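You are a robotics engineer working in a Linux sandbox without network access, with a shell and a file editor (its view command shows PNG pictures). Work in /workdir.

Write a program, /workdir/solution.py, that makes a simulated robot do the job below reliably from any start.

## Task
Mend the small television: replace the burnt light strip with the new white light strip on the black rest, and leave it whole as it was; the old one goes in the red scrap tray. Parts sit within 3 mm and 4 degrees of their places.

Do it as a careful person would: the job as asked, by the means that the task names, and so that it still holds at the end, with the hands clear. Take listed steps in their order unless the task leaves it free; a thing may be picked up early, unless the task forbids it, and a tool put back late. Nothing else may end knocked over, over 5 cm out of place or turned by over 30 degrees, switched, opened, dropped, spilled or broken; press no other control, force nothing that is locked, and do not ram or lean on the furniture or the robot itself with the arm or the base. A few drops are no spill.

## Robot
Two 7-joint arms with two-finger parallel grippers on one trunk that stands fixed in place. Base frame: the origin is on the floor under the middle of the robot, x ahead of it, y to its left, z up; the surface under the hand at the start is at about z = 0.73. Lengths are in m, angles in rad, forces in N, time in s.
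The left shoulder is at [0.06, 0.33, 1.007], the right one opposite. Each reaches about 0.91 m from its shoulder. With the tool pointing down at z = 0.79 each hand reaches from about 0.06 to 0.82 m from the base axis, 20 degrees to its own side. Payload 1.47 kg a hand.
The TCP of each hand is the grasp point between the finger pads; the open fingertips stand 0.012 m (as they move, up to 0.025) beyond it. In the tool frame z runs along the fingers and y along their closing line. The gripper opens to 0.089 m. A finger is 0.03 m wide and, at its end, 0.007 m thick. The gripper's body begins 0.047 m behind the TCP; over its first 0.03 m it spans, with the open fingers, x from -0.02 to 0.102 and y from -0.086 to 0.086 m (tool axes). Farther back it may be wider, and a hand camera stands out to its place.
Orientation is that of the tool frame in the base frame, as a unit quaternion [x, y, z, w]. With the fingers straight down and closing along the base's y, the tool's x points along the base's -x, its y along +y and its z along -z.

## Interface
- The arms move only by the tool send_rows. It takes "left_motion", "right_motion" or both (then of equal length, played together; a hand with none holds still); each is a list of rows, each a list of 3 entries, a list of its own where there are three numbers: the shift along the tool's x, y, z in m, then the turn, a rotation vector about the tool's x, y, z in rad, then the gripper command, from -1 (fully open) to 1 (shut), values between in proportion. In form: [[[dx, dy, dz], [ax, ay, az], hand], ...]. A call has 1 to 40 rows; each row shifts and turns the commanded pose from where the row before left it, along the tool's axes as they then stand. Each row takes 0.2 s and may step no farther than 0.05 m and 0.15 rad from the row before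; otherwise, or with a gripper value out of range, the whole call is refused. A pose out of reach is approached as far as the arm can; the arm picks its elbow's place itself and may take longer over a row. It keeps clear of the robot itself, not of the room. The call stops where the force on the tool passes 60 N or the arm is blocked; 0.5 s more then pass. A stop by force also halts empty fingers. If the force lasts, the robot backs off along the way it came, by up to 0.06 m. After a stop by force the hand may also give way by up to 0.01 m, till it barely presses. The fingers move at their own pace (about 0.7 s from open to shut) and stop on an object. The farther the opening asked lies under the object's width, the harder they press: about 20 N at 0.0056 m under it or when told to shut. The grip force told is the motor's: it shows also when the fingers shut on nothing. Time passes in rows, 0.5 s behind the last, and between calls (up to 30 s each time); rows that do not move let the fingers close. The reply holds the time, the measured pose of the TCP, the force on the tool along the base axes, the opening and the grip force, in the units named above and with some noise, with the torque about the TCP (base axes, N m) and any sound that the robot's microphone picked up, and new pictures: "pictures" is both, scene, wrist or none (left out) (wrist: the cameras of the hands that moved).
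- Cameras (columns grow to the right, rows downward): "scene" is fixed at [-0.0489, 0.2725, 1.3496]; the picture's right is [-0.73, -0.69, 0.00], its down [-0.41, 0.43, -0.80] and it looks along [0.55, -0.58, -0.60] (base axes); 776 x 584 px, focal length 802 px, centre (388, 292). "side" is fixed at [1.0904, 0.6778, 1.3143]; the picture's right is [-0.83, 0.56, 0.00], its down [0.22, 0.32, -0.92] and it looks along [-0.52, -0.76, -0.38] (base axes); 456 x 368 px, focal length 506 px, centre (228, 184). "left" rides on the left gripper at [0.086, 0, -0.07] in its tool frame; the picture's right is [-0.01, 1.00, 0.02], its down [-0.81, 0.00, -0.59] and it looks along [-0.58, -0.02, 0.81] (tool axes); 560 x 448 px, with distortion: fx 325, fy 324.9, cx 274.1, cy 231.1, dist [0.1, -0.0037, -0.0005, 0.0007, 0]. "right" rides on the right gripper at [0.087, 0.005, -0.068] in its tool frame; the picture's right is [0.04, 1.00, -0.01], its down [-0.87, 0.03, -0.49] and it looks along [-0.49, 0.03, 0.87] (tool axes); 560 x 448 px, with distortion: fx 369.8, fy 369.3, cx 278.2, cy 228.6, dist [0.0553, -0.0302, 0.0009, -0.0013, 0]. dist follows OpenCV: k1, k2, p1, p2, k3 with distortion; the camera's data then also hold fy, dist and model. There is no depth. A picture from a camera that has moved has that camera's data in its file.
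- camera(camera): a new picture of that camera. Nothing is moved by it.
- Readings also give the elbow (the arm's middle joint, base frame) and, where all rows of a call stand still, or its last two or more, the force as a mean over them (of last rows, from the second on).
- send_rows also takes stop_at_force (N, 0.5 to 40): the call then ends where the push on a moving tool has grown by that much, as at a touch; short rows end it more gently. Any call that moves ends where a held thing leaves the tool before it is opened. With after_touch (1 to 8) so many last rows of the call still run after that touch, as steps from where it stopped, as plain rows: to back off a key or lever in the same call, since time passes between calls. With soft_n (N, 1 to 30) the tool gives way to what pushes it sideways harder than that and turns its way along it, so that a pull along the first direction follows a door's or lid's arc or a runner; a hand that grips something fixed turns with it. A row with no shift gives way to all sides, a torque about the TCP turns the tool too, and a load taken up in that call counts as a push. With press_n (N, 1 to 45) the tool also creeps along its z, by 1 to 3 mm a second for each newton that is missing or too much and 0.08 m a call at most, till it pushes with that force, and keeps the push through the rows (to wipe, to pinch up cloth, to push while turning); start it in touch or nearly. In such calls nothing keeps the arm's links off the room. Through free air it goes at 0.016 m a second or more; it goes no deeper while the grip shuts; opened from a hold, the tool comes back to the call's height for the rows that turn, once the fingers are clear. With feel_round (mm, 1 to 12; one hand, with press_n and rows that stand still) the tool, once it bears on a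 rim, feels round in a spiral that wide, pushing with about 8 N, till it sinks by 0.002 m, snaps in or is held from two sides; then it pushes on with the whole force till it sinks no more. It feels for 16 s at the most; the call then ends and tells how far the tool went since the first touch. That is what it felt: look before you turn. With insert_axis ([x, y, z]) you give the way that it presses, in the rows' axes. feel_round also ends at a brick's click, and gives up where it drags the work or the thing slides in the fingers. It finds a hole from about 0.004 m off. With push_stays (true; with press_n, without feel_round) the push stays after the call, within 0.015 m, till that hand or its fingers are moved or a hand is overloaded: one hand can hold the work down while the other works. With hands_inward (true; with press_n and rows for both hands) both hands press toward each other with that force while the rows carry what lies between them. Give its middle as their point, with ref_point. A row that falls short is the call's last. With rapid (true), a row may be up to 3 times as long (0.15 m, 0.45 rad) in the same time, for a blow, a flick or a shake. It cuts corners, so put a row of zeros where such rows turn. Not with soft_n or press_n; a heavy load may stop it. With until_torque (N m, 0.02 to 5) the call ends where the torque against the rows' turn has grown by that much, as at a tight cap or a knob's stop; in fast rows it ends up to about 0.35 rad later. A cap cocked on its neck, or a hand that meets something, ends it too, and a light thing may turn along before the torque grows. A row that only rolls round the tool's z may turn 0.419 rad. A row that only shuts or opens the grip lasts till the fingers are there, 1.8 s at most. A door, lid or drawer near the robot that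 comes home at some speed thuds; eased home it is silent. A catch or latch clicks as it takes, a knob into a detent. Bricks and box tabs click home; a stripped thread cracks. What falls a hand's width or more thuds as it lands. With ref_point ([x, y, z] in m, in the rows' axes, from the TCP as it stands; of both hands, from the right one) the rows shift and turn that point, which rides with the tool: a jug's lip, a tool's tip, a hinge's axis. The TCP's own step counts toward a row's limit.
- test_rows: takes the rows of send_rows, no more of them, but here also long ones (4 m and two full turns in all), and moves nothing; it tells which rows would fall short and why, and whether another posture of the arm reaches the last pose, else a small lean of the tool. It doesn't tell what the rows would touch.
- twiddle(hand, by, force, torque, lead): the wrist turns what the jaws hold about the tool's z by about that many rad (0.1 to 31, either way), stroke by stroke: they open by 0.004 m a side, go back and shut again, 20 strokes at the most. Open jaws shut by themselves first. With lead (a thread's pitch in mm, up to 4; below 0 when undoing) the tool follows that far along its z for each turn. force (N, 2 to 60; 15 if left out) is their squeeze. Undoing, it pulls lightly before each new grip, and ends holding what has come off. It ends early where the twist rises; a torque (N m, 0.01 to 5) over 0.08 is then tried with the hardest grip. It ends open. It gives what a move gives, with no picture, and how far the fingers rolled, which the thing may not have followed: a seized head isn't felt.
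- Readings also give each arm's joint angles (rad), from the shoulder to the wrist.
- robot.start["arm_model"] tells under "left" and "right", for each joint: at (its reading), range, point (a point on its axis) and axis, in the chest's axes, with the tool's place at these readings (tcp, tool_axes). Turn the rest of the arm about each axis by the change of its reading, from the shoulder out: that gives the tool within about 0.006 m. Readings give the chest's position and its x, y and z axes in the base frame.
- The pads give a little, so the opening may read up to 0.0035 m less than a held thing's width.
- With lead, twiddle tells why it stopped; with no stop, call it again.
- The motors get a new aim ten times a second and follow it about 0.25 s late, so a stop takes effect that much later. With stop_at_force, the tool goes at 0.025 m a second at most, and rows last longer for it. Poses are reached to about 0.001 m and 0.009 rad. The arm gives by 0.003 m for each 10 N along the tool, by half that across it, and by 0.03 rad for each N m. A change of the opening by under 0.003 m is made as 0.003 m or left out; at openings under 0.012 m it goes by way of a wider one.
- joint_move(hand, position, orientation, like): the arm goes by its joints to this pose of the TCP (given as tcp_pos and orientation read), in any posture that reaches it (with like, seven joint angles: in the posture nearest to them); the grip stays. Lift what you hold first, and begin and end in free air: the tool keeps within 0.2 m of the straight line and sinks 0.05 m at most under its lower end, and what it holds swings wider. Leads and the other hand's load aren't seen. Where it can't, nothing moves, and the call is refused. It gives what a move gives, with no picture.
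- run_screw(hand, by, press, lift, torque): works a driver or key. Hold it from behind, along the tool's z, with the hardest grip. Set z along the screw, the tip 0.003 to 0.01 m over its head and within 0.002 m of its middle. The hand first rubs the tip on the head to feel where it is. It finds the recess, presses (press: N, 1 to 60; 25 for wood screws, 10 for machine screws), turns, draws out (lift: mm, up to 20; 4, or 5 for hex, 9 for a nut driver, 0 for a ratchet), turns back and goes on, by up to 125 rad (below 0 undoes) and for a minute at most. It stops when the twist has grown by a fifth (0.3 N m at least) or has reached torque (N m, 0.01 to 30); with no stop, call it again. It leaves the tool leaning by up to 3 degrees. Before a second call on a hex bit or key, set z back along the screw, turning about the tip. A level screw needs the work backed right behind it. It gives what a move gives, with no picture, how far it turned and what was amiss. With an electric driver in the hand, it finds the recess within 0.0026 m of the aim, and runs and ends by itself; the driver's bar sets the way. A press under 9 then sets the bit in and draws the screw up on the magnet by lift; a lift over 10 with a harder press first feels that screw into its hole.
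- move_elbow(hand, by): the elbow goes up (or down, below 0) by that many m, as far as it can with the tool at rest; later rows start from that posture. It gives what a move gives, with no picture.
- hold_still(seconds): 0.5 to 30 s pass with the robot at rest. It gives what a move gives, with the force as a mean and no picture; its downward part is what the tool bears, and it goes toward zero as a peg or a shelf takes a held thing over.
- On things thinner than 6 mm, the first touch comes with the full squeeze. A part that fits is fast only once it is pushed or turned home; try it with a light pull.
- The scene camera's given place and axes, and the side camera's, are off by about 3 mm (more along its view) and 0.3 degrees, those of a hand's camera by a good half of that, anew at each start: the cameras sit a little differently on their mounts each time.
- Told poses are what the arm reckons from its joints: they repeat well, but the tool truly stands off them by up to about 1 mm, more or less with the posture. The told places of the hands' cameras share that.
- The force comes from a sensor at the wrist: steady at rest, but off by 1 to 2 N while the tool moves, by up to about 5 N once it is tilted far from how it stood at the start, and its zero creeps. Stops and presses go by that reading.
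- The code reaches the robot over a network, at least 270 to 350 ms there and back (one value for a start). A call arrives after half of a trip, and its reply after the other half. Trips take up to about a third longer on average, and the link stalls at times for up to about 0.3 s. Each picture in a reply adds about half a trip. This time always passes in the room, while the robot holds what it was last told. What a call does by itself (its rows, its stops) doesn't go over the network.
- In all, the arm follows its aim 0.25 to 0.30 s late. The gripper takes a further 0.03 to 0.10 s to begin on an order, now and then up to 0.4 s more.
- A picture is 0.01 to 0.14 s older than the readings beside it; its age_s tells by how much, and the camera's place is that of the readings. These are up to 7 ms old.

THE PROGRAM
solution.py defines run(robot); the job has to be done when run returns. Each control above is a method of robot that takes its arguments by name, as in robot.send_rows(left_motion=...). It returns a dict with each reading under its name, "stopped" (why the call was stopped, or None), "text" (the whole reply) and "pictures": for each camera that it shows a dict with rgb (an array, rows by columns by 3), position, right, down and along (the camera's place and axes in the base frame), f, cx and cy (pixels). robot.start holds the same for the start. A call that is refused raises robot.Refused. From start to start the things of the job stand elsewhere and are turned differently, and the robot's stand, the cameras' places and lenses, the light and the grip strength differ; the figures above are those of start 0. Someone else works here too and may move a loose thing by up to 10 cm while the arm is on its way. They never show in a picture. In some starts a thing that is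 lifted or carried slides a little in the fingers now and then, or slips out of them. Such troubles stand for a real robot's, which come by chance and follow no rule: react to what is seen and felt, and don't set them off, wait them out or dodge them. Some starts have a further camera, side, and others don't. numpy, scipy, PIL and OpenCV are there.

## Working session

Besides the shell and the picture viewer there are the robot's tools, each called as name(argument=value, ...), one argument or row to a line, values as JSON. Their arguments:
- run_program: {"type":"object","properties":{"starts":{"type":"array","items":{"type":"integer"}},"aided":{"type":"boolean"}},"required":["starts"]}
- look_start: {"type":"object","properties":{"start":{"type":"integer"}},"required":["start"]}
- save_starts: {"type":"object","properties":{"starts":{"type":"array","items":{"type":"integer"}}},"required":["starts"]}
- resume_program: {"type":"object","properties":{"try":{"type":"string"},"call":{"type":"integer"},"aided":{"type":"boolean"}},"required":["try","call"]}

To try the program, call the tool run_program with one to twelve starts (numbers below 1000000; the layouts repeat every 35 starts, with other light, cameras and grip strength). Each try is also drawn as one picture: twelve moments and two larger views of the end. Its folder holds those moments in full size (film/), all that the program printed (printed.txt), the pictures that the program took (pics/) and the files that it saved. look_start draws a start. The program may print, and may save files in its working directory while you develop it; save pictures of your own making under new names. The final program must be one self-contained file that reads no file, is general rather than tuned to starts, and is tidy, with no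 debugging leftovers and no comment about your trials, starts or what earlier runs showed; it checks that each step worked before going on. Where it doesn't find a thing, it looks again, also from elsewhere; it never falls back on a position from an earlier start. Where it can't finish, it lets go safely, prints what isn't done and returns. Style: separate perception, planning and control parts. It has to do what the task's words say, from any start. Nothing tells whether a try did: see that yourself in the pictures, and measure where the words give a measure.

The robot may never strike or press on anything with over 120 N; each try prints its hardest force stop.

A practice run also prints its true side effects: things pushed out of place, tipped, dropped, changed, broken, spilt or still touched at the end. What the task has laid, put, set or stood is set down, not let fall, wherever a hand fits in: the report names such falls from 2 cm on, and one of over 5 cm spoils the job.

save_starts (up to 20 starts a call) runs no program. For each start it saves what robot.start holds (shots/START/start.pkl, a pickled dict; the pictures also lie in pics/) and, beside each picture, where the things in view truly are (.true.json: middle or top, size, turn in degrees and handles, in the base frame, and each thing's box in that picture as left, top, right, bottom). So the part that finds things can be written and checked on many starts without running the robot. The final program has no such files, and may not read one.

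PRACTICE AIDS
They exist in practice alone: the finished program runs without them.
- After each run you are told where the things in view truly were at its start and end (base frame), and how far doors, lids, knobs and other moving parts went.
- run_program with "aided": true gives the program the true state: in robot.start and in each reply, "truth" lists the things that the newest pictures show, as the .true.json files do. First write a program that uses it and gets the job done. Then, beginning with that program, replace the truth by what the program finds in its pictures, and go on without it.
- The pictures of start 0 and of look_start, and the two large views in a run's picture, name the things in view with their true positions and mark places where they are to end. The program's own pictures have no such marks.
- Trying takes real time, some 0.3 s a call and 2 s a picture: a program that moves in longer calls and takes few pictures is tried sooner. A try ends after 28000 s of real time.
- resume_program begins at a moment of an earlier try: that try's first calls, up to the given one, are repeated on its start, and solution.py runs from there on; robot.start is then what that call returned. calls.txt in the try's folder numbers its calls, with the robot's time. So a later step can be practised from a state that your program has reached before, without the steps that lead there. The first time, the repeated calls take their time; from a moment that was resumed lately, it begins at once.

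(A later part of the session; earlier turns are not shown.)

View /workdir/runs/031_start0/film.png

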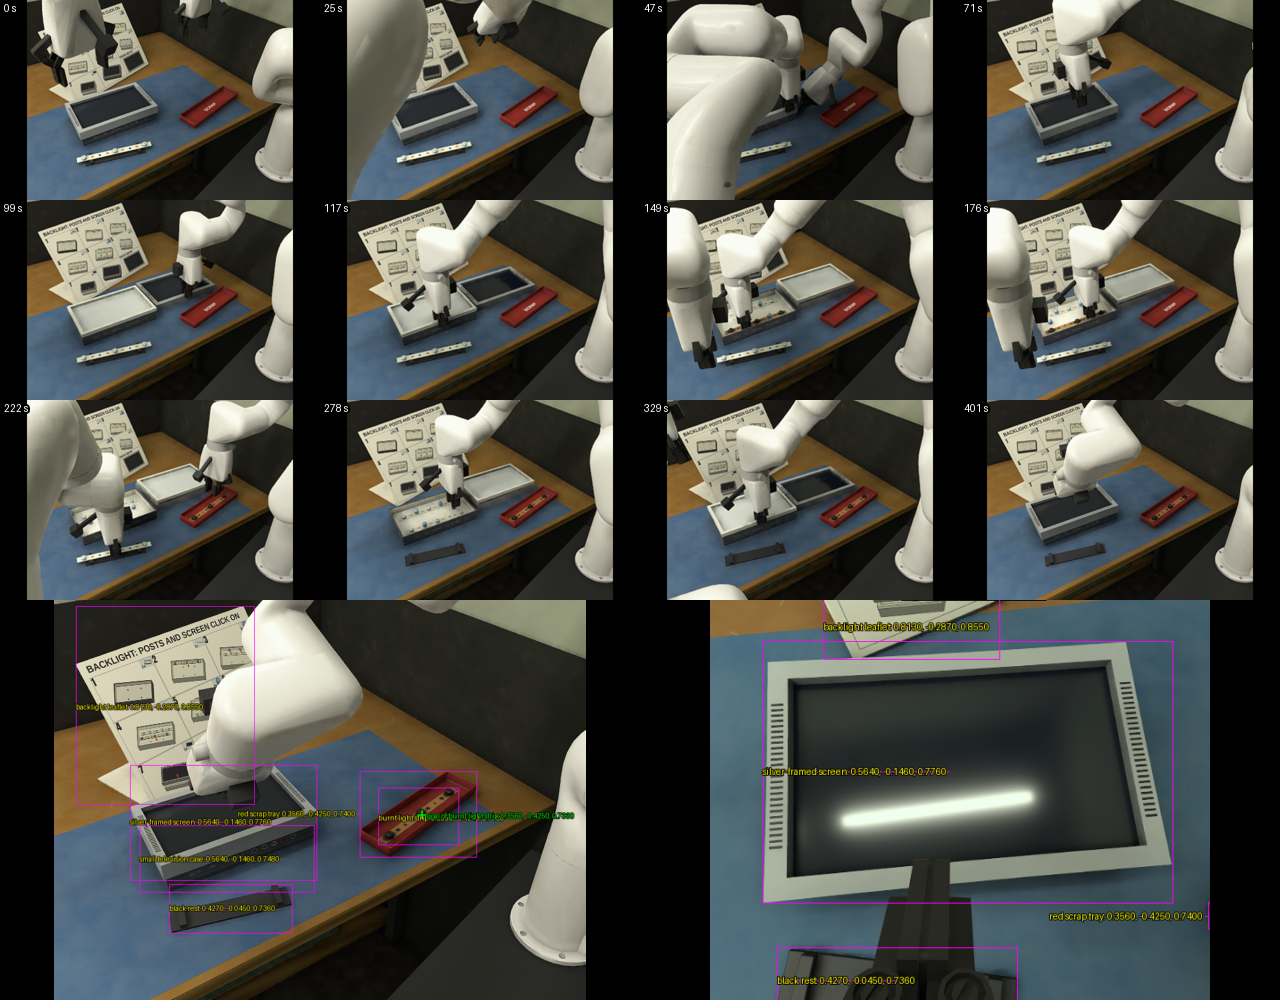

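```bash
cd /workdir && cat runs/031_start0/log.txt | cut -c1-170
```

```text
== step 0 find the television: call 0 t0 cpu 0
     saw screen [ 0.5724 -0.1442  0.79  ] [-16.3   0.    0. ] size 0.9995 n197 0.88 moved [-0.7 -2.3  0. ] 
     saw screen [ 0.567  -0.1412  0.79  ] [-16.2   0.    0. ] size 1.0017 n137 0.99 moved [-1.1  0.7 -0. ] 
     saw screen [ 0.5647 -0.1434  0.79  ] [-16.7   0.    0. ] size 0.9916 n220 0.96 moved [ 1.6 -1.5  0. ] 
     saw screen [ 0.5594 -0.1474  0.79  ] [-16.5   0.   -0. ] size 1.0043 n195 1.00 moved [-3.7 -0.5  0. ] 
  1 joint l t10 p[0.4909, -0.1203, 0.9569] F[-0.3, 0.9, -0.2] w0.0889 q3=0.03 q7=1.18 
  2 look left
  3 joint r t13 p[0.4881, -0.4693, 1.0892] F[-0.1, 0.1, 0.1] w0.0889 q3=0.02 q7=1.56 
  4 send_ l6 t16 p[0.3869, -0.2243, 1.06] F[0.6, 1.5, -0.5] w0.0889 q3=0.19 q7=1.19 
  5 look left
     saw screen [ 0.562  -0.1454  0.79  ] [-16.7  -0.    0. ] size 0.9910 n150 1.00 moved [-0.3 -0.8 -0. ] ERR [-3.  -1.4 -0.5] -0.7
     saw screen [ 0.5625 -0.1454  0.79  ] [-16.7  -0.    0. ] size 0.9914 n184 0.93 moved [ 0.1 -0.8 -0. ] ERR [-2.5 -1.4 -0.5] -0.7
     saw screen [ 0.562  -0.1454  0.7906] [-16.7  -0.    0. ] size 0.9894 n330 0.96 moved [ 0.1 -0.1 -0.1] ERR [-3.  -1.4  0.2] -0.7
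  6 look scene
== step 1 find the new strip and the scrap tray: call 6 t16 cpu 7
     MISSED new strip [ 0.4046 -0.0837  0.7458] [-29.2  -0.2  -0.3] size 0.9894 n277 0.36 moved [0.3 0.1 1.6] ERR [-22.3 -38.7   1.6] -0.2
     saw new strip [ 0.4293 -0.0409  0.7493] [-28.9   1.9   0. ] size 0.9894 n162 1.00 moved [-4.2  3.2  5.1] ERR [2.2 4.2 5.1] 0.1
     saw scrap tray [ 0.3522 -0.4248  0.752 ] [-2.1  0.  -0. ] size 0.9894 n135 0.78 moved [-3.9 -3.7  0. ] ERR [-3.8  0.2  1.1] -0.1
== step 2 take off the screen: call 6 t16 cpu 12
  7 send_ l2 t25 p[0.3865, -0.2246, 1.0606] F[0.24, 1.5, -0.2] w0.0356 q3=0.19 q7=1.19 
  8 joint l t27 p[0.4606, -0.2192, 0.8678] F[-0.1, -0.1, 0.0] w0.0356 q3=0.04 q7=2.24 
  9 look left
     saw screen [ 0.5638 -0.1446  0.7919] [-16.4   0.2   0.1] size 0.9894 n98 1.00 moved [1.8 0.8 1.3] ERR [-1.2 -0.6  1.5] -0.4
  10 send_ l2 t29 p[0.4627, -0.2191, 0.8276] F[0.1, 0.1, 0.2] w0.0356 q3=0.04 q7=2.24 
  11 send_ l17 t33 p[0.4621, -0.219, 0.8059] F[0.2, -0.5, 0.6] w0.0356 q3=0.03 q7=2.24 ['touch']
  12 send_ l1 t34 p[0.4623, -0.2186, 0.8064] F[0.2, 0.1, 0.0] w0.0356 q3=0.03 q7=2.24 
  13 send_ l2 t36 p[0.4627, -0.2183, 0.8066] F[0.57, 0.94, 0.0] w0.0136 q3=0.03 q7=2.23 
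  14 send_ r2 t38 p[0.4879, -0.4689, 1.0894] F[-0.11, 0.03, 0.08] w0.0000 q3=0.02 q7=1.57 
  15 joint r t40 p[0.4298, -0.3664, 0.8981] F[0.0, -0.9, 1.8] w0.0000 q3=-0.11 q7=2.33 
  16 send_ r2 t42 p[0.4304, -0.3668, 0.8443] F[-0.1, -0.7, 1.7] w0.0000 q3=-0.11 q7=2.19 
  17 send_ r7 t44 p[0.4564, -0.2775, 0.7649] F[-0.2, -1.0, 1.8] w0.0000 q3=0.14 q7=2.04 
  18 send_ r14 t47 p[0.458, -0.2726, 0.7653] F[-0.9, -1.7, 1.8] w0.0000 q3=0.15 q7=2.04 ['touch']
  19 send_ l7 t49 p[0.463, -0.2194, 0.8127] F[1.43, 1.94, -1.62] w0.0136 q3=0.05 q7=2.22 ['heard: pop']
          r p[0.4585, -0.2712, 0.765] F[-0.43, -1.69, 1.87] w0.0000
  20 send_ l8 t52 p[0.4626, -0.2187, 0.8116] F[-0.12, -0.42, -2.87] w0.0136 q3=0.04 q7=2.23 
          r p[0.4568, -0.2783, 0.7651] F[-0.21, -0.91, 1.72] w0.0000
  21 send_ r7 t54 p[0.4295, -0.3662, 0.8448] F[-0.5, -0.9, 1.7] w0.0000 q3=-0.02 q7=2.20 
  22 send_ l28 t56 p[0.4624, -0.2195, 0.8079] F[-1.1, -0.7, 0.0] w0.0136 q3=0.03 q7=2.24 ['touch']
  23 send_ l2 t58 p[0.4629, -0.2188, 0.8079] F[-0.14, -0.24, -0.12] w0.0363 q3=0.03 q7=2.24 
  24 send_ l3 t59 p[0.4631, -0.2184, 0.8676] F[0.1, 0.2, 0.0] w0.0363 q3=0.02 q7=2.24 
  25 send_ l1 t62 p[0.463, -0.2186, 0.8745] F[0.1, 0.2, -0.3] w0.0363 q3=0.02 q7=2.24 
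  26 joint l t65 p[0.5352, 0.1747, 0.9304] F[0.1, 0.0, -0.3] w0.0363 q3=-0.03 q7=1.57 
  27 send_ r2 t66 p[0.4292, -0.3665, 0.886] F[-0.3, -0.9, 1.5] w0.0000 q3=-0.03 q7=2.30 
  28 send_ r2 t68 p[0.429, -0.3667, 0.8863] F[-0.23, -0.93, 1.51] w0.0361 q3=-0.03 q7=2.30 
  29 joint r t71 p[0.4904, -0.1234, 0.8748] F[-0.2, -0.3, -0.1] w0.0361 q3=0.01 q7=2.31 
  30 send_ r1 t73 p[0.4909, -0.123, 0.868] F[-0.2, -0.3, -0.2] w0.0361 q3=0.01 q7=2.31 
  31 look right
     saw screen [ 0.5643 -0.1448  0.7932] [-15.9  -0.2   0.2] size 0.9894 n98 0.95 moved [ 0.8 -0.4  2.5] ERR [0.3 0.2 1.9] 0.1
  32 send_ r2 t75 p[0.4917, -0.1238, 0.8295] F[0.2, 0.1, 0.1] w0.0361 q3=0.01 q7=2.29 
  33 send_ r17 t79 p[0.4915, -0.1238, 0.8077] F[-1.5, -0.2, 1.5] w0.0356 q3=0.01 q7=2.29 ['touch']
  34 send_ r1 t80 p[0.4917, -0.124, 0.8088] F[-0.1, -0.1, 0.4] w0.0361 q3=0.01 q7=2.29 
  35 send_ r2 t82 p[0.4917, -0.124, 0.8089] F[-0.28, -0.33, 0.13] w0.0136 q3=0.01 q7=2.29 
  36 send_ r15 t86 p[0.4911, -0.1242, 0.8129] F[-0.07, -0.05, -2.8] w0.0136 q3=0.01 q7=2.29 
  37 send_ r15 t90 p[0.4905, -0.1243, 0.8161] F[0.09, -0.01, -2.95] w0.0136 q3=0.01 q7=2.29 
  38 send_ r15 t94 p[0.4493, -0.4036, 0.8359] F[-0.4, -0.2, -3.0] w0.0136 q3=-0.28 q7=1.68 
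  39 send_ r4 t95 p[0.4508, -0.4033, 0.7887] F[0.5, 0.1, -2.8] w0.0136 q3=-0.27 q7=1.62 
  40 send_ r12 t99 p[0.45, -0.4029, 0.7761] F[-0.4, 0.3, -1.9] w0.0136 q3=-0.26 q7=1.61 ['touch']
  41 send_ r2 t100 p[0.4512, -0.4031, 0.7758] F[-0.13, 0.01, -0.1] w0.0363 q3=-0.26 q7=1.61 
  42 send_ r3 t102 p[0.45, -0.403, 0.8361] F[-0.3, -0.1, -0.2] w0.0363 q3=-0.28 q7=1.68 
== step 3 take off the diffuser: call 42 t102 cpu 14
  43 send_ r13 t105 p[0.485, -0.3938, 0.921] F[-0.5, -0.2, 0.2] w0.0363 q3=-0.32 q7=0.54 
  44 look right
     saw screen [ 0.5224 -0.4235  0.7598] [-16.   -0.1  -0.1] size 0.9894 n213 1.00 moved [-0.5  1.   0.9] ERR [-0.6  0.4  1.4] -0.0
  45 send_ r2 t107 p[0.4846, -0.3937, 0.9214] F[-0.23, -0.04, 0.79] w0.0312 q3=-0.31 q7=0.55 
  46 joint r t110 p[0.4931, -0.1246, 0.8742] F[-0.2, -0.2, 0.1] w0.0312 q3=-0.10 q7=-0.86 
  47 send_ r1 t111 p[0.4931, -0.1238, 0.8561] F[-0.2, 0.2, 0.1] w0.0312 q3=-0.00 q7=-0.85 
  48 look right
     saw diffuser [ 0.5641 -0.1439  0.7808] [-15.8  -0.2   0. ] size 0.9894 n123 1.00 moved [-0.5  1.2  1.1] ERR [0.1 1.2 1.4] 0.2
  49 send_ r2 t113 p[0.4925, -0.124, 0.8158] F[-0.1, -0.1, 0.3] w0.0312 q3=0.00 q7=-0.85 
  50 send_ r17 t117 p[0.4926, -0.1237, 0.7947] F[-0.6, 0.0, 0.6] w0.0312 q3=0.00 q7=-0.84 ['touch']
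  51 send_ r1 t118 p[0.4929, -0.1238, 0.7958] F[-0.3, 0.0, 0.2] w0.0312 q3=0.00 q7=-0.84 
  52 send_ r2 t120 p[0.493, -0.124, 0.7957] F[-0.12, -0.21, 0.12] w0.0092 q3=0.00 q7=-0.85 
  53 send_ r15 t124 p[0.4509, -0.4026, 0.8111] F[-0.4, 0.7, -2.3] w0.0088 q3=-0.24 q7=-1.49 
  54 send_ r1 t125 p[0.4509, -0.4032, 0.8041] F[-0.1, 0.1, -1.9] w0.0088 q3=-0.24 q7=-1.50 
  55 send_ r12 t128 p[0.4509, -0.4031, 0.7921] F[-0.1, 0.3, -1.5] w0.0088 q3=-0.24 q7=-1.50 ['touch']
  56 send_ r2 t130 p[0.4508, -0.4025, 0.7913] F[-0.12, 0.15, -0.22] w0.0308 q3=-0.23 q7=-1.50 
  57 send_ r3 t132 p[0.4504, -0.4024, 0.8516] F[-0.1, -0.1, -0.1] w0.0304 q3=-0.24 q7=-1.46 
== step 4 tell which strip is burnt: call 57 t132 cpu 15
  58 joint l t135 p[0.4997, -0.1227, 0.8814] F[-0.2, 1.4, -0.1] w0.0363 q3=0.04 q7=1.51 
  59 look left
     saw case [ 0.561  -0.146   0.7671] [-16.6  -0.    0. ] size 0.9894 n243 1.00 moved [-3.  -2.1 -0.7] ERR [-3.  -1.   0.3] -0.6
== step 5 pull the first post: call 59 t135 cpu 15
  60 joint l t138 p[0.3513, 0.1191, 0.9302] F[0.1, 0.2, -0.3] w0.0363 q3=0.01 q7=1.56 
  61 send_ r2 t139 p[0.4507, -0.4024, 0.8515] F[-0.2, 0.0, 0.05] w0.0275 q3=-0.24 q7=-1.46 
  62 send_ r10 t143 p[0.5385, -0.094, 0.8319] F[-0.2, 0.0, 0.1] w0.0275 q3=0.06 q7=-0.80 
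  63 look right
     saw case [ 0.5643 -0.1453  0.768 ] [-16.  -0.   0.] size 0.9894 n170 0.95 moved [3.3 0.7 0.9] ERR [ 0.3 -0.3  1.2] 0.0
     saw post [ 0.5403 -0.0927  0.7434] [-16.  -0.   0.] size 0.9894 n38 1.00 moved [-0.2 -0.6  0. ] ERR [ 0.3 -0.7  0.5] 0.0
  64 send_ r2 t146 p[0.5404, -0.0922, 0.7895] F[0.1, -0.1, 0.1] w0.0275 q3=0.07 q7=-0.81 
  65 send_ r13 t149 p[0.5407, -0.0922, 0.771] F[-0.5, -0.2, 0.0] w0.0275 q3=0.06 q7=-0.81 
  66 send_ r2 t151 p[0.5408, -0.0922, 0.7712] F[-0.33, -0.1, 0.21] w0.0141 q3=0.06 q7=-0.81 
  67 send_ r15 t155 p[0.5411, -0.0921, 0.7768] F[-0.04, 0.2, 0.42] w0.0141 q3=0.04 q7=-0.81 ['heard: pop']
  68 send_ r6 t157 p[0.5858, -0.0696, 0.7829] F[-0.3, -0.1, 0.1] w0.0141 q3=0.04 q7=-0.81 
  69 send_ r1 t158 p[0.5865, -0.0693, 0.7747] F[0.1, 0.0, 0.0] w0.0141 q3=0.04 q7=-0.80 
  70 send_ r7 t160 p[0.5869, -0.0691, 0.7696] F[-0.2, -0.2, 0.3] w0.0141 q3=0.04 q7=-0.80 ['touch']
  71 send_ r2 t162 p[0.587, -0.0691, 0.7695] F[-0.35, -0.05, 0.3] w0.0279 q3=0.04 q7=-0.81 
  72 send_ r3 t163 p[0.5865, -0.0694, 0.8291] F[-0.3, 0.1, -0.1] w0.0279 q3=0.05 q7=-0.81 
== step 6 pull the second post: call 72 t163 cpu 15
  73 send_ r4 t165 p[0.5166, -0.1782, 0.8319] F[-0.2, -0.2, 0.1] w0.0279 q3=0.03 q7=-0.96 
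  74 look right
     saw case [ 0.564  -0.1459  0.7683] [-16.  -0.   0.] size 0.9894 n148 1.00 moved [-0.3 -0.7  0.2] ERR [0.  0.1 1.5] 0.0
     saw post [ 0.5154 -0.1792  0.7434] [-16.  -0.   0.] size 0.9894 n38 1.00 moved [-0.2 -0.9  0. ] ERR [ 0.4 -1.2  0.5] 0.0
  75 send_ r2 t167 p[0.5158, -0.1785, 0.7897] F[-0.2, 0.1, 0.4] w0.0279 q3=0.03 q7=-0.96 
  76 send_ r13 t170 p[0.5156, -0.179, 0.7707] F[-0.3, 0.2, 0.3] w0.0279 q3=0.03 q7=-0.96 
  77 send_ r2 t172 p[0.5157, -0.1789, 0.771] F[-0.17, 0.14, 0.23] w0.0141 q3=0.03 q7=-0.96 
  78 send_ r15 t176 p[0.5159, -0.1785, 0.7761] F[0.0, -0.21, 1.61] w0.0141 q3=0.04 q7=-0.95 ['heard: pop']
  79 send_ r6 t178 p[0.5423, -0.2223, 0.7833] F[-0.3, -0.1, 0.1] w0.0141 q3=0.02 q7=-1.06 
  80 send_ r1 t179 p[0.5428, -0.2211, 0.7749] F[-0.1, 0.0, -0.3] w0.0141 q3=0.02 q7=-1.06 
  81 send_ r7 t181 p[0.542, -0.2221, 0.7691] F[-0.1, 0.0, 0.6] w0.0141 q3=0.02 q7=-1.06 ['touch']
  82 send_ r2 t183 p[0.5421, -0.2221, 0.769] F[-0.26, 0.08, 0.21] w0.0279 q3=0.03 q7=-1.07 
  83 send_ r3 t184 p[0.5416, -0.2222, 0.8294] F[-0.3, 0.2, 0.0] w0.0279 q3=0.04 q7=-1.07 
== step 7 put the burnt strip in the scrap tray: call 83 t184 cpu 15
  84 send_ r2 t186 p[0.5416, -0.2224, 0.875] F[-0.3, 0.3, 0.4] w0.0279 q3=0.04 q7=-1.07 
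  85 joint r t188 p[0.3583, -0.4121, 0.9006] F[-0.1, 0.5, 0.2] w0.0279 q3=-0.02 q7=-0.26 
  86 look right
     saw scrap tray [ 0.3548 -0.4241  0.752 ] [-1.7  0.  -0. ] size 0.9894 n98 0.71 moved [ 2.6  0.7 -0. ] ERR [-1.2  0.9  1.1] 0.3
  87 joint r t191 p[0.5285, -0.1372, 0.875] F[-0.2, -0.1, 0.2] w0.0279 q3=0.00 q7=-0.90 
  88 send_ r2 t193 p[0.528, -0.1353, 0.829] F[-0.1, 0.0, 0.3] w0.0279 q3=0.01 q7=-0.89 
  89 look right
     saw case [ 0.564  -0.1465  0.7682] [-15.9   0.    0. ] size 0.9894 n169 1.00 moved [-0.  -0.6 -0. ] ERR [-0.   0.5  1.4] 0.1
     saw burnt strip [ 0.5278 -0.1363  0.7442] [-15.9  -0.    0. ] size 0.9894 n126 1.00 moved [-0.  -0.   0.8] ERR [ 0.8 -0.3  1. ] 0.1
  90 send_ r2 t195 p[0.528, -0.1362, 0.7897] F[-0.4, 0.5, 0.1] w0.0279 q3=0.01 q7=-0.90 
  91 send_ r13 t199 p[0.5279, -0.1361, 0.771] F[-0.3, 0.0, 0.4] w0.0279 q3=0.01 q7=-0.90 
  92 send_ r2 t200 p[0.5278, -0.1362, 0.7709] F[-0.31, -0.05, 0.27] w0.0147 q3=0.01 q7=-0.90 
  93 send_ r21 t205 p[0.3541, -0.4239, 0.7913] F[0.1, 0.0, 0.0] w0.0147 q3=-0.32 q7=-1.75 
  94 send_ r2 t207 p[0.3544, -0.4238, 0.7749] F[-0.1, -0.3, -0.1] w0.0147 q3=-0.33 q7=-1.77 
  95 send_ r12 t210 p[0.3549, -0.424, 0.7627] F[-0.3, 0.1, 0.2] w0.0147 q3=-0.33 q7=-1.81 ['touch']
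  96 send_ r2 t211 p[0.355, -0.424, 0.7627] F[-0.22, 0.04, 0.23] w0.0284 q3=-0.33 q7=-1.81 
  97 send_ r3 t213 p[0.3549, -0.4243, 0.823] F[-0.3, -0.3, 0.1] w0.0284 q3=-0.31 q7=-1.74 
== step 8 fit the new strip: call 97 t213 cpu 16
  98 send_ l2 t215 p[0.3512, 0.1192, 0.9302] F[-0.56, 0.02, -0.25] w0.0293 q3=0.01 q7=1.56 
  99 send_ l6 t217 p[0.4274, -0.0401, 0.8346] F[-0.1, 0.0, -0.1] w0.0293 q3=0.11 q7=1.89 
  100 look left
     saw new strip [ 0.4259 -0.0456  0.7452] [-29.1   1.1   0.3] size 0.9894 n148 1.00 moved [-3.4 -4.7 -4.1] ERR [-1.1 -0.6  1. ] -0.1
  101 send_ l2 t219 p[0.4258, -0.0456, 0.7907] F[-0.1, -0.4, -0.1] w0.0293 q3=0.10 q7=1.92 
  102 send_ l13 t222 p[0.4259, -0.0452, 0.7716] F[-0.3, 0.1, 0.0] w0.0293 q3=0.09 q7=1.93 
  103 send_ l2 t224 p[0.4259, -0.0453, 0.7719] F[-0.31, 0.04, 0.02] w0.0147 q3=0.09 q7=1.93 
  104 send_ l10 t227 p[0.5286, -0.1358, 0.8061] F[-0.2, 0.2, -1.1] w0.0147 q3=0.04 q7=2.10 
  105 look left
     saw case [ 0.5625 -0.1474  0.7673] [-16.2   0.    0. ] size 0.9894 n94 0.86 moved [-1.5 -0.9 -0.9] ERR [-1.5 -0.4  0.5] -0.2
     saw new strip [ 0.5281 -0.1359  0.7789] [-16.   -0.3  -0.2] size 0.9894 n76 1.00 moved [-0.1  0.1 -1.2] ERR [-0.9 -0.9  0.7] 0.0
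  106 send_ l3 t229 p[0.5267, -0.1369, 0.7846] F[-0.4, -0.1, 0.1] w0.0147 q3=0.04 q7=2.10 
  107 look left
     saw case [ 0.5621 -0.1473  0.7671] [-16.2   0.    0. ] size 0.9894 n75 0.91 moved [-0.5  0.1 -0.1] ERR [-1.9 -0.3  0.3] -0.2
     saw new strip [ 0.526  -0.1367  0.7575] [-16.1  -0.    0. ] size 0.9894 n76 1.00 moved [-0.5  0.3  0.1] ERR [-1.  -0.7  0.3] -0.1
  108 send_ l1 t231 p[0.5273, -0.1376, 0.7823] F[-0.3, 0.0, -0.2] w0.0147 q3=0.04 q7=2.10 
  109 send_ l11 t234 p[0.5268, -0.1373, 0.771] F[-0.5, -0.1, 0.5] w0.0147 q3=0.04 q7=2.10 ['touch']
short 0.0005234063506109887
  110 send_ l2 t235 p[0.5268, -0.1373, 0.771] F[-0.41, -0.04, 0.15] w0.0288 q3=0.04 q7=2.10 
  111 send_ l3 t237 p[0.5269, -0.137, 0.8306] F[-0.2, 0.0, -0.4] w0.0288 q3=0.03 q7=2.10 
  112 look left
     saw case [ 0.5625 -0.1476  0.7673] [-16.2   0.    0. ] size 0.9894 n113 1.00 moved [ 0.4 -0.3  0.2] ERR [-1.5 -0.6  0.5] -0.2
     saw new strip [ 0.527  -0.1377  0.7438] [-16.1   0.1  -0.1] size 0.9894 n76 1.00 moved [ 0.9 -0.8 -0.1] ERR [-1.  -0.7  0.6] -0.1
seated (np.float64(0.0009023745650734063), np.float64(0.0024587202209120683))
== step 9 press on the first post: call 112 t237 cpu 16
  113 send_ l3 t239 p[0.5844, -0.0729, 0.8306] F[-0.2, -0.5, 0.1] w0.0288 q3=0.02 q7=1.96 
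  114 look left
     saw case [ 0.5629 -0.1466  0.7672] [-16.2   0.   -0. ] size 0.9894 n109 0.75 moved [ 0.5  1.  -0.1] ERR [-1.1  0.4  0.4] -0.2
     saw post [ 0.5848 -0.0702  0.7423] [-16.2  -0.    0. ] size 0.9894 n38 1.00 moved [-0.2  0.4 -0. ] ERR [-1.2 -1.2  0.4] -0.2
  115 send_ l2 t241 p[0.5853, -0.0702, 0.7885] F[-0.2, 0.3, -0.1] w0.0288 q3=0.02 q7=1.94 
  116 send_ l13 t244 p[0.5847, -0.0697, 0.7701] F[-0.1, 0.1, 0.2] w0.0288 q3=0.02 q7=1.95 
  117 send_ l2 t246 p[0.5846, -0.0697, 0.7701] F[-0.11, 0.18, 0.2] w0.0141 q3=0.02 q7=1.95 
  118 send_ l7 t249 p[0.5399, -0.094, 0.7822] F[-0.1, 0.1, 0.0] w0.0141 q3=0.02 q7=2.02 
  119 look left
  120 send_ l11 t252 p[0.5394, -0.0941, 0.7761] F[-1.4, 1.3, -0.8] w0.0141 q3=0.02 q7=2.02 ['touch']
short 0.004668895873385481
  121 send_ l5 t254 p[0.5396, -0.0943, 0.777] F[0.45, -0.52, 2.63] w0.0141 q3=0.02 q7=2.02 
  122 send_ l5 t256 p[0.5392, -0.0939, 0.7756] F[-2.94, 2.47, 6.03] w0.0141 q3=0.02 q7=2.02 
  123 send_ l5 t258 p[0.5392, -0.0939, 0.7752] F[-2.56, 2.22, 6.97] w0.0141 q3=0.02 q7=2.02 
  124 send_ l5 t259 p[0.5392, -0.0938, 0.7741] F[-3.51, 3.17, 9.04] w0.0141 q3=0.02 q7=2.02 
  125 send_ l5 t261 p[0.5393, -0.094, 0.7713] F[-2.86, 2.48, 7.41] w0.0141 q3=0.02 q7=2.02 ['heard: snap']
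  126 send_ l5 t263 p[0.5393, -0.094, 0.7713] F[0.19, -0.29, 0.42] w0.0141 q3=0.02 q7=2.02 
click True
  127 send_ l2 t265 p[0.539, -0.0938, 0.7724] F[-0.1, 0.08, -0.11] w0.0279 q3=0.02 q7=2.02 
  128 send_ l3 t266 p[0.539, -0.0935, 0.8317] F[-0.6, 0.2, -0.1] w0.0279 q3=0.02 q7=2.02 
  129 look left
     saw post [ 0.5386 -0.0941  0.7435] [-16.2   0.   -0. ] size 0.9894 n38 1.00 moved [-0.7 -0.7 -0. ] ERR [-1.4 -1.1  0.6] -0.2
== step 10 press on the second post: call 129 t266 cpu 17
  130 send_ l9 t270 p[0.5337, 0.1757, 0.9305] F[-0.4, 0.3, 0.0] w0.0279 q3=-0.10 q7=1.56 
  131 send_ r2 t271 p[0.3542, -0.4239, 0.875] F[-0.2, -0.2, -0.1] w0.0284 q3=-0.29 q7=-1.73 
  132 joint r t274 p[0.541, -0.2237, 0.8748] F[-0.3, -0.3, 0.3] w0.0284 q3=0.01 q7=-1.06 
  133 send_ r2 t276 p[0.5408, -0.2222, 0.8308] F[-0.3, 0.1, -0.1] w0.0284 q3=0.01 q7=-1.06 
  134 look right
     saw case [ 0.5637 -0.1476  0.7679] [-15.8   0.   -0. ] size 0.9894 n108 0.81 moved [ 0.8 -1.   0.6] ERR [-0.3 -0.6  1.1] 0.2
     saw post [ 0.542  -0.2221  0.7425] [-15.8  -0.    0. ] size 0.9894 n38 1.00 moved [-0.3  1.6 -0. ] ERR [ 1.  -1.1  0.6] 0.2
  135 send_ r2 t278 p[0.5414, -0.2222, 0.7884] F[-0.3, -0.3, 0.1] w0.0284 q3=0.02 q7=-1.06 
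  136 send_ r12 t281 p[0.5426, -0.2225, 0.7705] F[0.0, 0.0, 0.1] w0.0284 q3=0.02 q7=-1.07 
  137 send_ r2 t283 p[0.5423, -0.2226, 0.7703] F[-0.13, 0.03, 0.0] w0.0141 q3=0.02 q7=-1.07 
  138 send_ r7 t285 p[0.5152, -0.18, 0.783] F[-0.1, 0.0, 0.0] w0.0141 q3=0.04 q7=-0.96 
  139 look right
  140 send_ r11 t288 p[0.5157, -0.1799, 0.7764] F[-1.0, 0.5, -0.1] w0.0141 q3=0.04 q7=-0.95 ['touch']
short 0.004321406204134348
  141 send_ r5 t290 p[0.5157, -0.1799, 0.7764] F[-2.55, -0.41, 3.99] w0.0141 q3=0.04 q7=-0.95 
  142 send_ r5 t292 p[0.5158, -0.1799, 0.7756] F[-3.3, -0.6, 5.64] w0.0141 q3=0.04 q7=-0.95 
  143 send_ r5 t294 p[0.5158, -0.1797, 0.7748] F[-4.21, -0.92, 7.83] w0.0141 q3=0.04 q7=-0.95 
  144 send_ r5 t296 p[0.5158, -0.1798, 0.7716] F[-3.75, -0.85, 6.67] w0.0141 q3=0.04 q7=-0.95 ['heard: snap']
  145 send_ r5 t298 p[0.5158, -0.1798, 0.7716] F[-0.37, 0.19, 0.03] w0.0141 q3=0.04 q7=-0.95 
click True
  146 send_ r2 t299 p[0.5158, -0.1798, 0.7716] F[-0.31, -0.12, 0.16] w0.0279 q3=0.04 q7=-0.95 
  147 send_ r3 t301 p[0.5151, -0.1804, 0.8318] F[-0.2, -0.3, -0.2] w0.0279 q3=0.06 q7=-0.96 
  148 look right
     saw post [ 0.5155 -0.1797  0.7441] [-15.8   0.   -0. ] size 0.9894 n36 0.86 moved [ 0.1  0.5 -0. ] ERR [ 0.5 -0.7  1.2] 0.2
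== step 11 put back the diffuser: call 148 t301 cpu 17
  149 send_ r2 t303 p[0.5156, -0.1802, 0.8319] F[-0.17, -0.04, 0.03] w0.0312 q3=0.06 q7=-0.96 
  150 send_ r7 t305 p[0.4508, -0.4028, 0.8527] F[0.2, -0.1, -0.3] w0.0312 q3=-0.17 q7=-1.47 
  151 look right
     saw diffuser [ 0.5231 -0.423   0.7768] [-15.5  -0.1  -0.1] size 0.9894 n121 1.00 moved [0.7 0.6 1.1] ERR [1.1 1.  1.4] 0.5
  152 send_ r2 t307 p[0.4511, -0.4028, 0.8111] F[0.0, -0.2, 0.0] w0.0312 q3=-0.17 q7=-1.49 
  153 send_ r17 t311 p[0.4512, -0.403, 0.7907] F[-0.5, -1.0, 1.6] w0.0312 q3=-0.16 q7=-1.50 ['touch']
  154 send_ r1 t312 p[0.4511, -0.4026, 0.7915] F[-0.2, 0.0, 0.0] w0.0312 q3=-0.16 q7=-1.50 
  155 send_ r2 t314 p[0.4511, -0.4026, 0.7917] F[-0.28, -0.01, 0.55] w0.0088 q3=-0.16 q7=-1.50 
  156 send_ l7 t317 p[0.6369, 0.0075, 1.0142] F[0.1, 0.2, -0.2] w0.0279 q3=0.01 q7=1.58 
  157 look left
     saw case [ 0.5648 -0.1462  0.769 ] [-16.   0.  -0.] size 0.9894 n239 0.95 moved [1.1 1.4 1.1] ERR [0.8 0.8 2.2] -0.0
  158 send_ r15 t321 p[0.4925, -0.1251, 0.8112] F[-0.5, -0.5, -2.3] w0.0088 q3=0.11 q7=-0.82 
  159 look left
     saw diffuser [ 0.5643 -0.1466  0.7971] [-15.6   0.6   0.1] size 0.9894 n130 1.00 moved [-0.4 -0.9  1.7] ERR [ 0.3 -0.6  1.7] 0.4
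  160 send_ r2 t323 p[0.4937, -0.1239, 0.8056] F[0.0, 0.3, -2.0] w0.0088 q3=0.11 q7=-0.82 
  161 look left
     saw diffuser [ 0.565  -0.1461  0.7905] [-16.1  -0.1   0. ] size 0.9894 n129 1.00 moved [ 0.   0.  -0.2] ERR [ 1.  -0.1  2.1] -0.1
  162 send_ r1 t325 p[0.4935, -0.1241, 0.8032] F[-0.4, 0.0, -1.9] w0.0088 q3=0.11 q7=-0.81 
  163 look left
     saw diffuser [ 0.5647 -0.1462  0.7881] [-16.1   0.   -0.2] size 0.9894 n131 1.00 moved [-0.1  0.1 -0.4] ERR [ 0.7 -0.2  1.6] -0.1
  164 send_ r1 t326 p[0.4935, -0.124, 0.8033] F[-0.3, -0.3, -2.1] w0.0088 q3=0.11 q7=-0.81 
  165 send_ r9 t329 p[0.4936, -0.1242, 0.796] F[-0.1, -0.1, -1.5] w0.0088 q3=0.11 q7=-0.81 ['touch']
short -7.616788959219356e-06
  166 send_ r2 t331 p[0.4936, -0.1242, 0.7961] F[-0.13, -0.14, -0.13] w0.0308 q3=0.11 q7=-0.81 
  167 send_ r3 t332 p[0.4933, -0.124, 0.8554] F[-0.2, -0.1, 0.1] w0.0304 q3=0.12 q7=-0.83 
  168 look left
     saw diffuser [ 0.5651 -0.1464  0.781 ] [-16.1   0.1  -0.1] size 0.9894 n158 1.00 moved [ 0.3 -0.2  0.2] ERR [ 1.1 -0.4  1.6] -0.1
seated [ 0.0003 -0.0001  0.0002] [-0.0025 -0.0024 -0.0014]
== step 12 put back the screen: call 168 t332 cpu 18
  169 send_ r2 t334 p[0.4935, -0.1239, 0.8552] F[-0.09, -0.04, 0.15] w0.0356 q3=0.12 q7=-0.83 
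  170 send_ r9 t337 p[0.4501, -0.4034, 0.8378] F[0.0, 0.0, 0.1] w0.0356 q3=-0.17 q7=-1.47 
  171 look right
     saw screen [ 0.5239 -0.4226  0.7602] [-15.9  -0.3  -0. ] size 0.9894 n125 1.00 moved [1.5 0.9 0.4] ERR [0.8 1.4 1.9] 0.1
  172 send_ r2 t338 p[0.4511, -0.4024, 0.796] F[0.2, -0.2, 0.2] w0.0356 q3=-0.16 q7=-1.50 
  173 send_ r17 t343 p[0.4512, -0.4022, 0.7752] F[-0.3, 0.1, 0.8] w0.0356 q3=-0.15 q7=-1.51 ['touch']
  174 send_ r1 t344 p[0.4513, -0.4019, 0.776] F[-0.1, 0.1, 0.0] w0.0356 q3=-0.15 q7=-1.51 
  175 send_ r2 t346 p[0.451, -0.4018, 0.7758] F[-0.25, 0.0, 0.44] w0.0136 q3=-0.15 q7=-1.51 
  176 send_ l1 t348 p[0.6381, 0.0082, 1.0276] F[-0.3, 0.8, -0.3] w0.0279 q3=0.02 q7=1.59 
  177 look left
     saw diffuser [ 0.565  -0.1465  0.7811] [-16.1   0.3  -0.1] size 0.9894 n185 1.00 moved [-0.1 -0.1  0.1] ERR [ 1.  -0.5  1.7] -0.1
  178 send_ r17 t353 p[0.492, -0.1252, 0.8364] F[0.1, -0.6, -2.7] w0.0136 q3=0.14 q7=-0.82 
  179 look left
     saw screen [ 0.5646 -0.1473  0.8206] [-15.8   0.3  -0. ] size 0.9894 n133 1.00 moved [-0.4 -1.   0.9] ERR [ 0.7 -0.4  1.2] 0.2
  180 send_ r2 t354 p[0.4925, -0.1237, 0.8306] F[0.0, 0.1, -2.4] w0.0136 q3=0.14 q7=-0.81 
  181 look left
     saw screen [ 0.5649 -0.147   0.8141] [-16.3  -0.   -0.1] size 0.9894 n134 1.00 moved [-0.1 -0.5 -0.4] ERR [0.8 0.  1.8] -0.3
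  182 send_ r1 t356 p[0.4923, -0.1239, 0.8283] F[-0.3, -0.1, -2.7] w0.0136 q3=0.14 q7=-0.81 
  183 look left
     saw screen [ 0.5651 -0.1462  0.8118] [-15.8   0.1  -0.3] size 0.9894 n136 1.00 moved [ 0.2  0.4 -0.4] ERR [ 0.  -0.3  1.5] 0.2
  184 send_ r1 t358 p[0.4922, -0.1242, 0.8284] F[-0.1, -0.2, -2.6] w0.0136 q3=0.14 q7=-0.82 
  185 send_ r17 t362 p[0.4919, -0.1239, 0.8091] F[0.2, -0.2, -1.9] w0.0136 q3=0.14 q7=-0.80 ['touch']
short 0.000578502637661682
  186 send_ r2 t363 p[0.4924, -0.1237, 0.8084] F[-0.08, -0.15, -0.22] w0.0363 q3=0.14 q7=-0.81 
  187 send_ r3 t365 p[0.4926, -0.1237, 0.8691] F[-0.1, -0.3, -0.2] w0.0363 q3=0.15 q7=-0.83 
  188 look left
     saw screen [ 0.5645 -0.1466  0.7927] [-16.2   0.1  -0. ] size 0.9894 n161 1.00 moved [-0.4 -0.   0.1] ERR [ 0.6 -0.6  1.3] -0.2
seated [-0.0004 -0.0002  0.0007] [-0.0008 -0.0023 -0.002 ]
== step 13 click the screen home: call 188 t365 cpu 19
  189 send_ r2 t367 p[0.4927, -0.1237, 0.8688] F[0.01, -0.11, 0.06] w0.0000 q3=0.15 q7=-0.83 
  190 send_ r3 t369 p[0.5646, -0.1461, 0.8668] F[-0.2, 0.2, 0.1] w0.0000 q3=0.11 q7=-0.90 
  191 look right
     MISSED screen [ 0.5646 -0.1466  0.7924] [-15.9   0.2  -0. ] size 0.9894 n145 0.00 moved [ 0.  -0.  -0.3] ERR [ 0.6 -0.6  1. ] 0.1
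     MISSED screen [ 0.5686 -0.1324  0.7924] [-15.9   0.2  -0. ] size 0.9894 n144 0.00 moved [ 0.2 -0.  -0.3] ERR [ 4.6 13.6  1. ] 0.1
  192 send_ l7 t373 p[0.4877, 0.1912, 1.0895] F[-0.2, 0.1, 0.0] w0.0279 q3=-0.07 q7=1.58 
  193 send_ r1 t374 p[0.5643, -0.1466, 0.8748] F[-0.1, 0.1, -0.1] w0.0000 q3=0.11 q7=-0.90 
  194 joint r t378 p[0.4515, -0.0832, 0.9998] F[0.0, 0.0, 1.6] w0.0000 q3=0.06 q7=1.68 
  195 look right
     saw screen [ 0.5627 -0.1456  0.7921] [-16.1  -0.3  -0.1] size 0.9894 n166 1.00 moved [ 0.8  0.5 -0.5] ERR [-1.4  0.4  0.8] -0.1
  196 send_ r3 t380 p[0.4702, -0.0933, 0.9277] F[-0.1, -0.2, 1.9] w0.0000 q3=0.04 q7=1.85 
  197 look right
     saw screen [ 0.563  -0.1456  0.7919] [-16.1  -0.2  -0.1] size 0.9894 n293 1.00 moved [ 0.6  0.2 -0.3] ERR [-1.1  0.4  0.5] -0.1
  198 send_ r11 t384 p[0.5633, -0.1454, 0.867] F[0.0, -0.1, 0.0] w0.0000 q3=-0.07 q7=1.79 
  199 look right
     saw screen [ 0.5645 -0.1454  0.7925] [-15.9  -0.3   0.2] size 0.9894 n145 1.00 moved [1.5 0.2 0.7] ERR [0.4 0.7 1.2] 0.1
  200 send_ r2 t386 p[0.5657, -0.145, 0.8166] F[0.0, -0.2, 0.0] w0.0000 q3=-0.10 q7=1.76 
  201 send_ r11 t388 p[0.5644, -0.1453, 0.8076] F[0.2, 0.1, 1.0] w0.0000 q3=-0.10 q7=1.76 ['touch']
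  202 send_ r5 t390 p[0.5645, -0.1453, 0.8075] F[-1.33, -0.63, 3.98] w0.0000 q3=-0.10 q7=1.76 
  203 send_ r5 t392 p[0.5648, -0.1452, 0.8071] F[-3.14, -1.26, 7.33] w0.0000 q3=-0.10 q7=1.76 
  204 send_ r5 t394 p[0.5645, -0.1454, 0.8066] F[-4.97, -1.76, 9.88] w0.0000 q3=-0.10 q7=1.76 ['heard: snap']
  205 send_ r5 t396 p[0.5645, -0.1454, 0.8067] F[0.01, 0.05, 0.82] w0.0000 q3=-0.10 q7=1.76 
click True
  206 send_ r2 t397 p[0.5632, -0.1455, 0.8675] F[0.1, 0.1, 0.0] w0.0000 q3=-0.11 q7=1.77 
  207 send_ r11 t401 p[0.4791, -0.0961, 0.9048] F[-0.3, -0.3, 1.7] w0.0000 q3=-0.04 q7=1.91 
  208 look right
     saw screen [ 0.5632 -0.1459  0.7905] [-16.1  -0.2  -0.2] size 0.9894 n302 1.00 moved [-1.3 -0.4 -2. ] ERR [-0.9  0.1  0.2] -0.1
END call 208 t401 cpu 21
```

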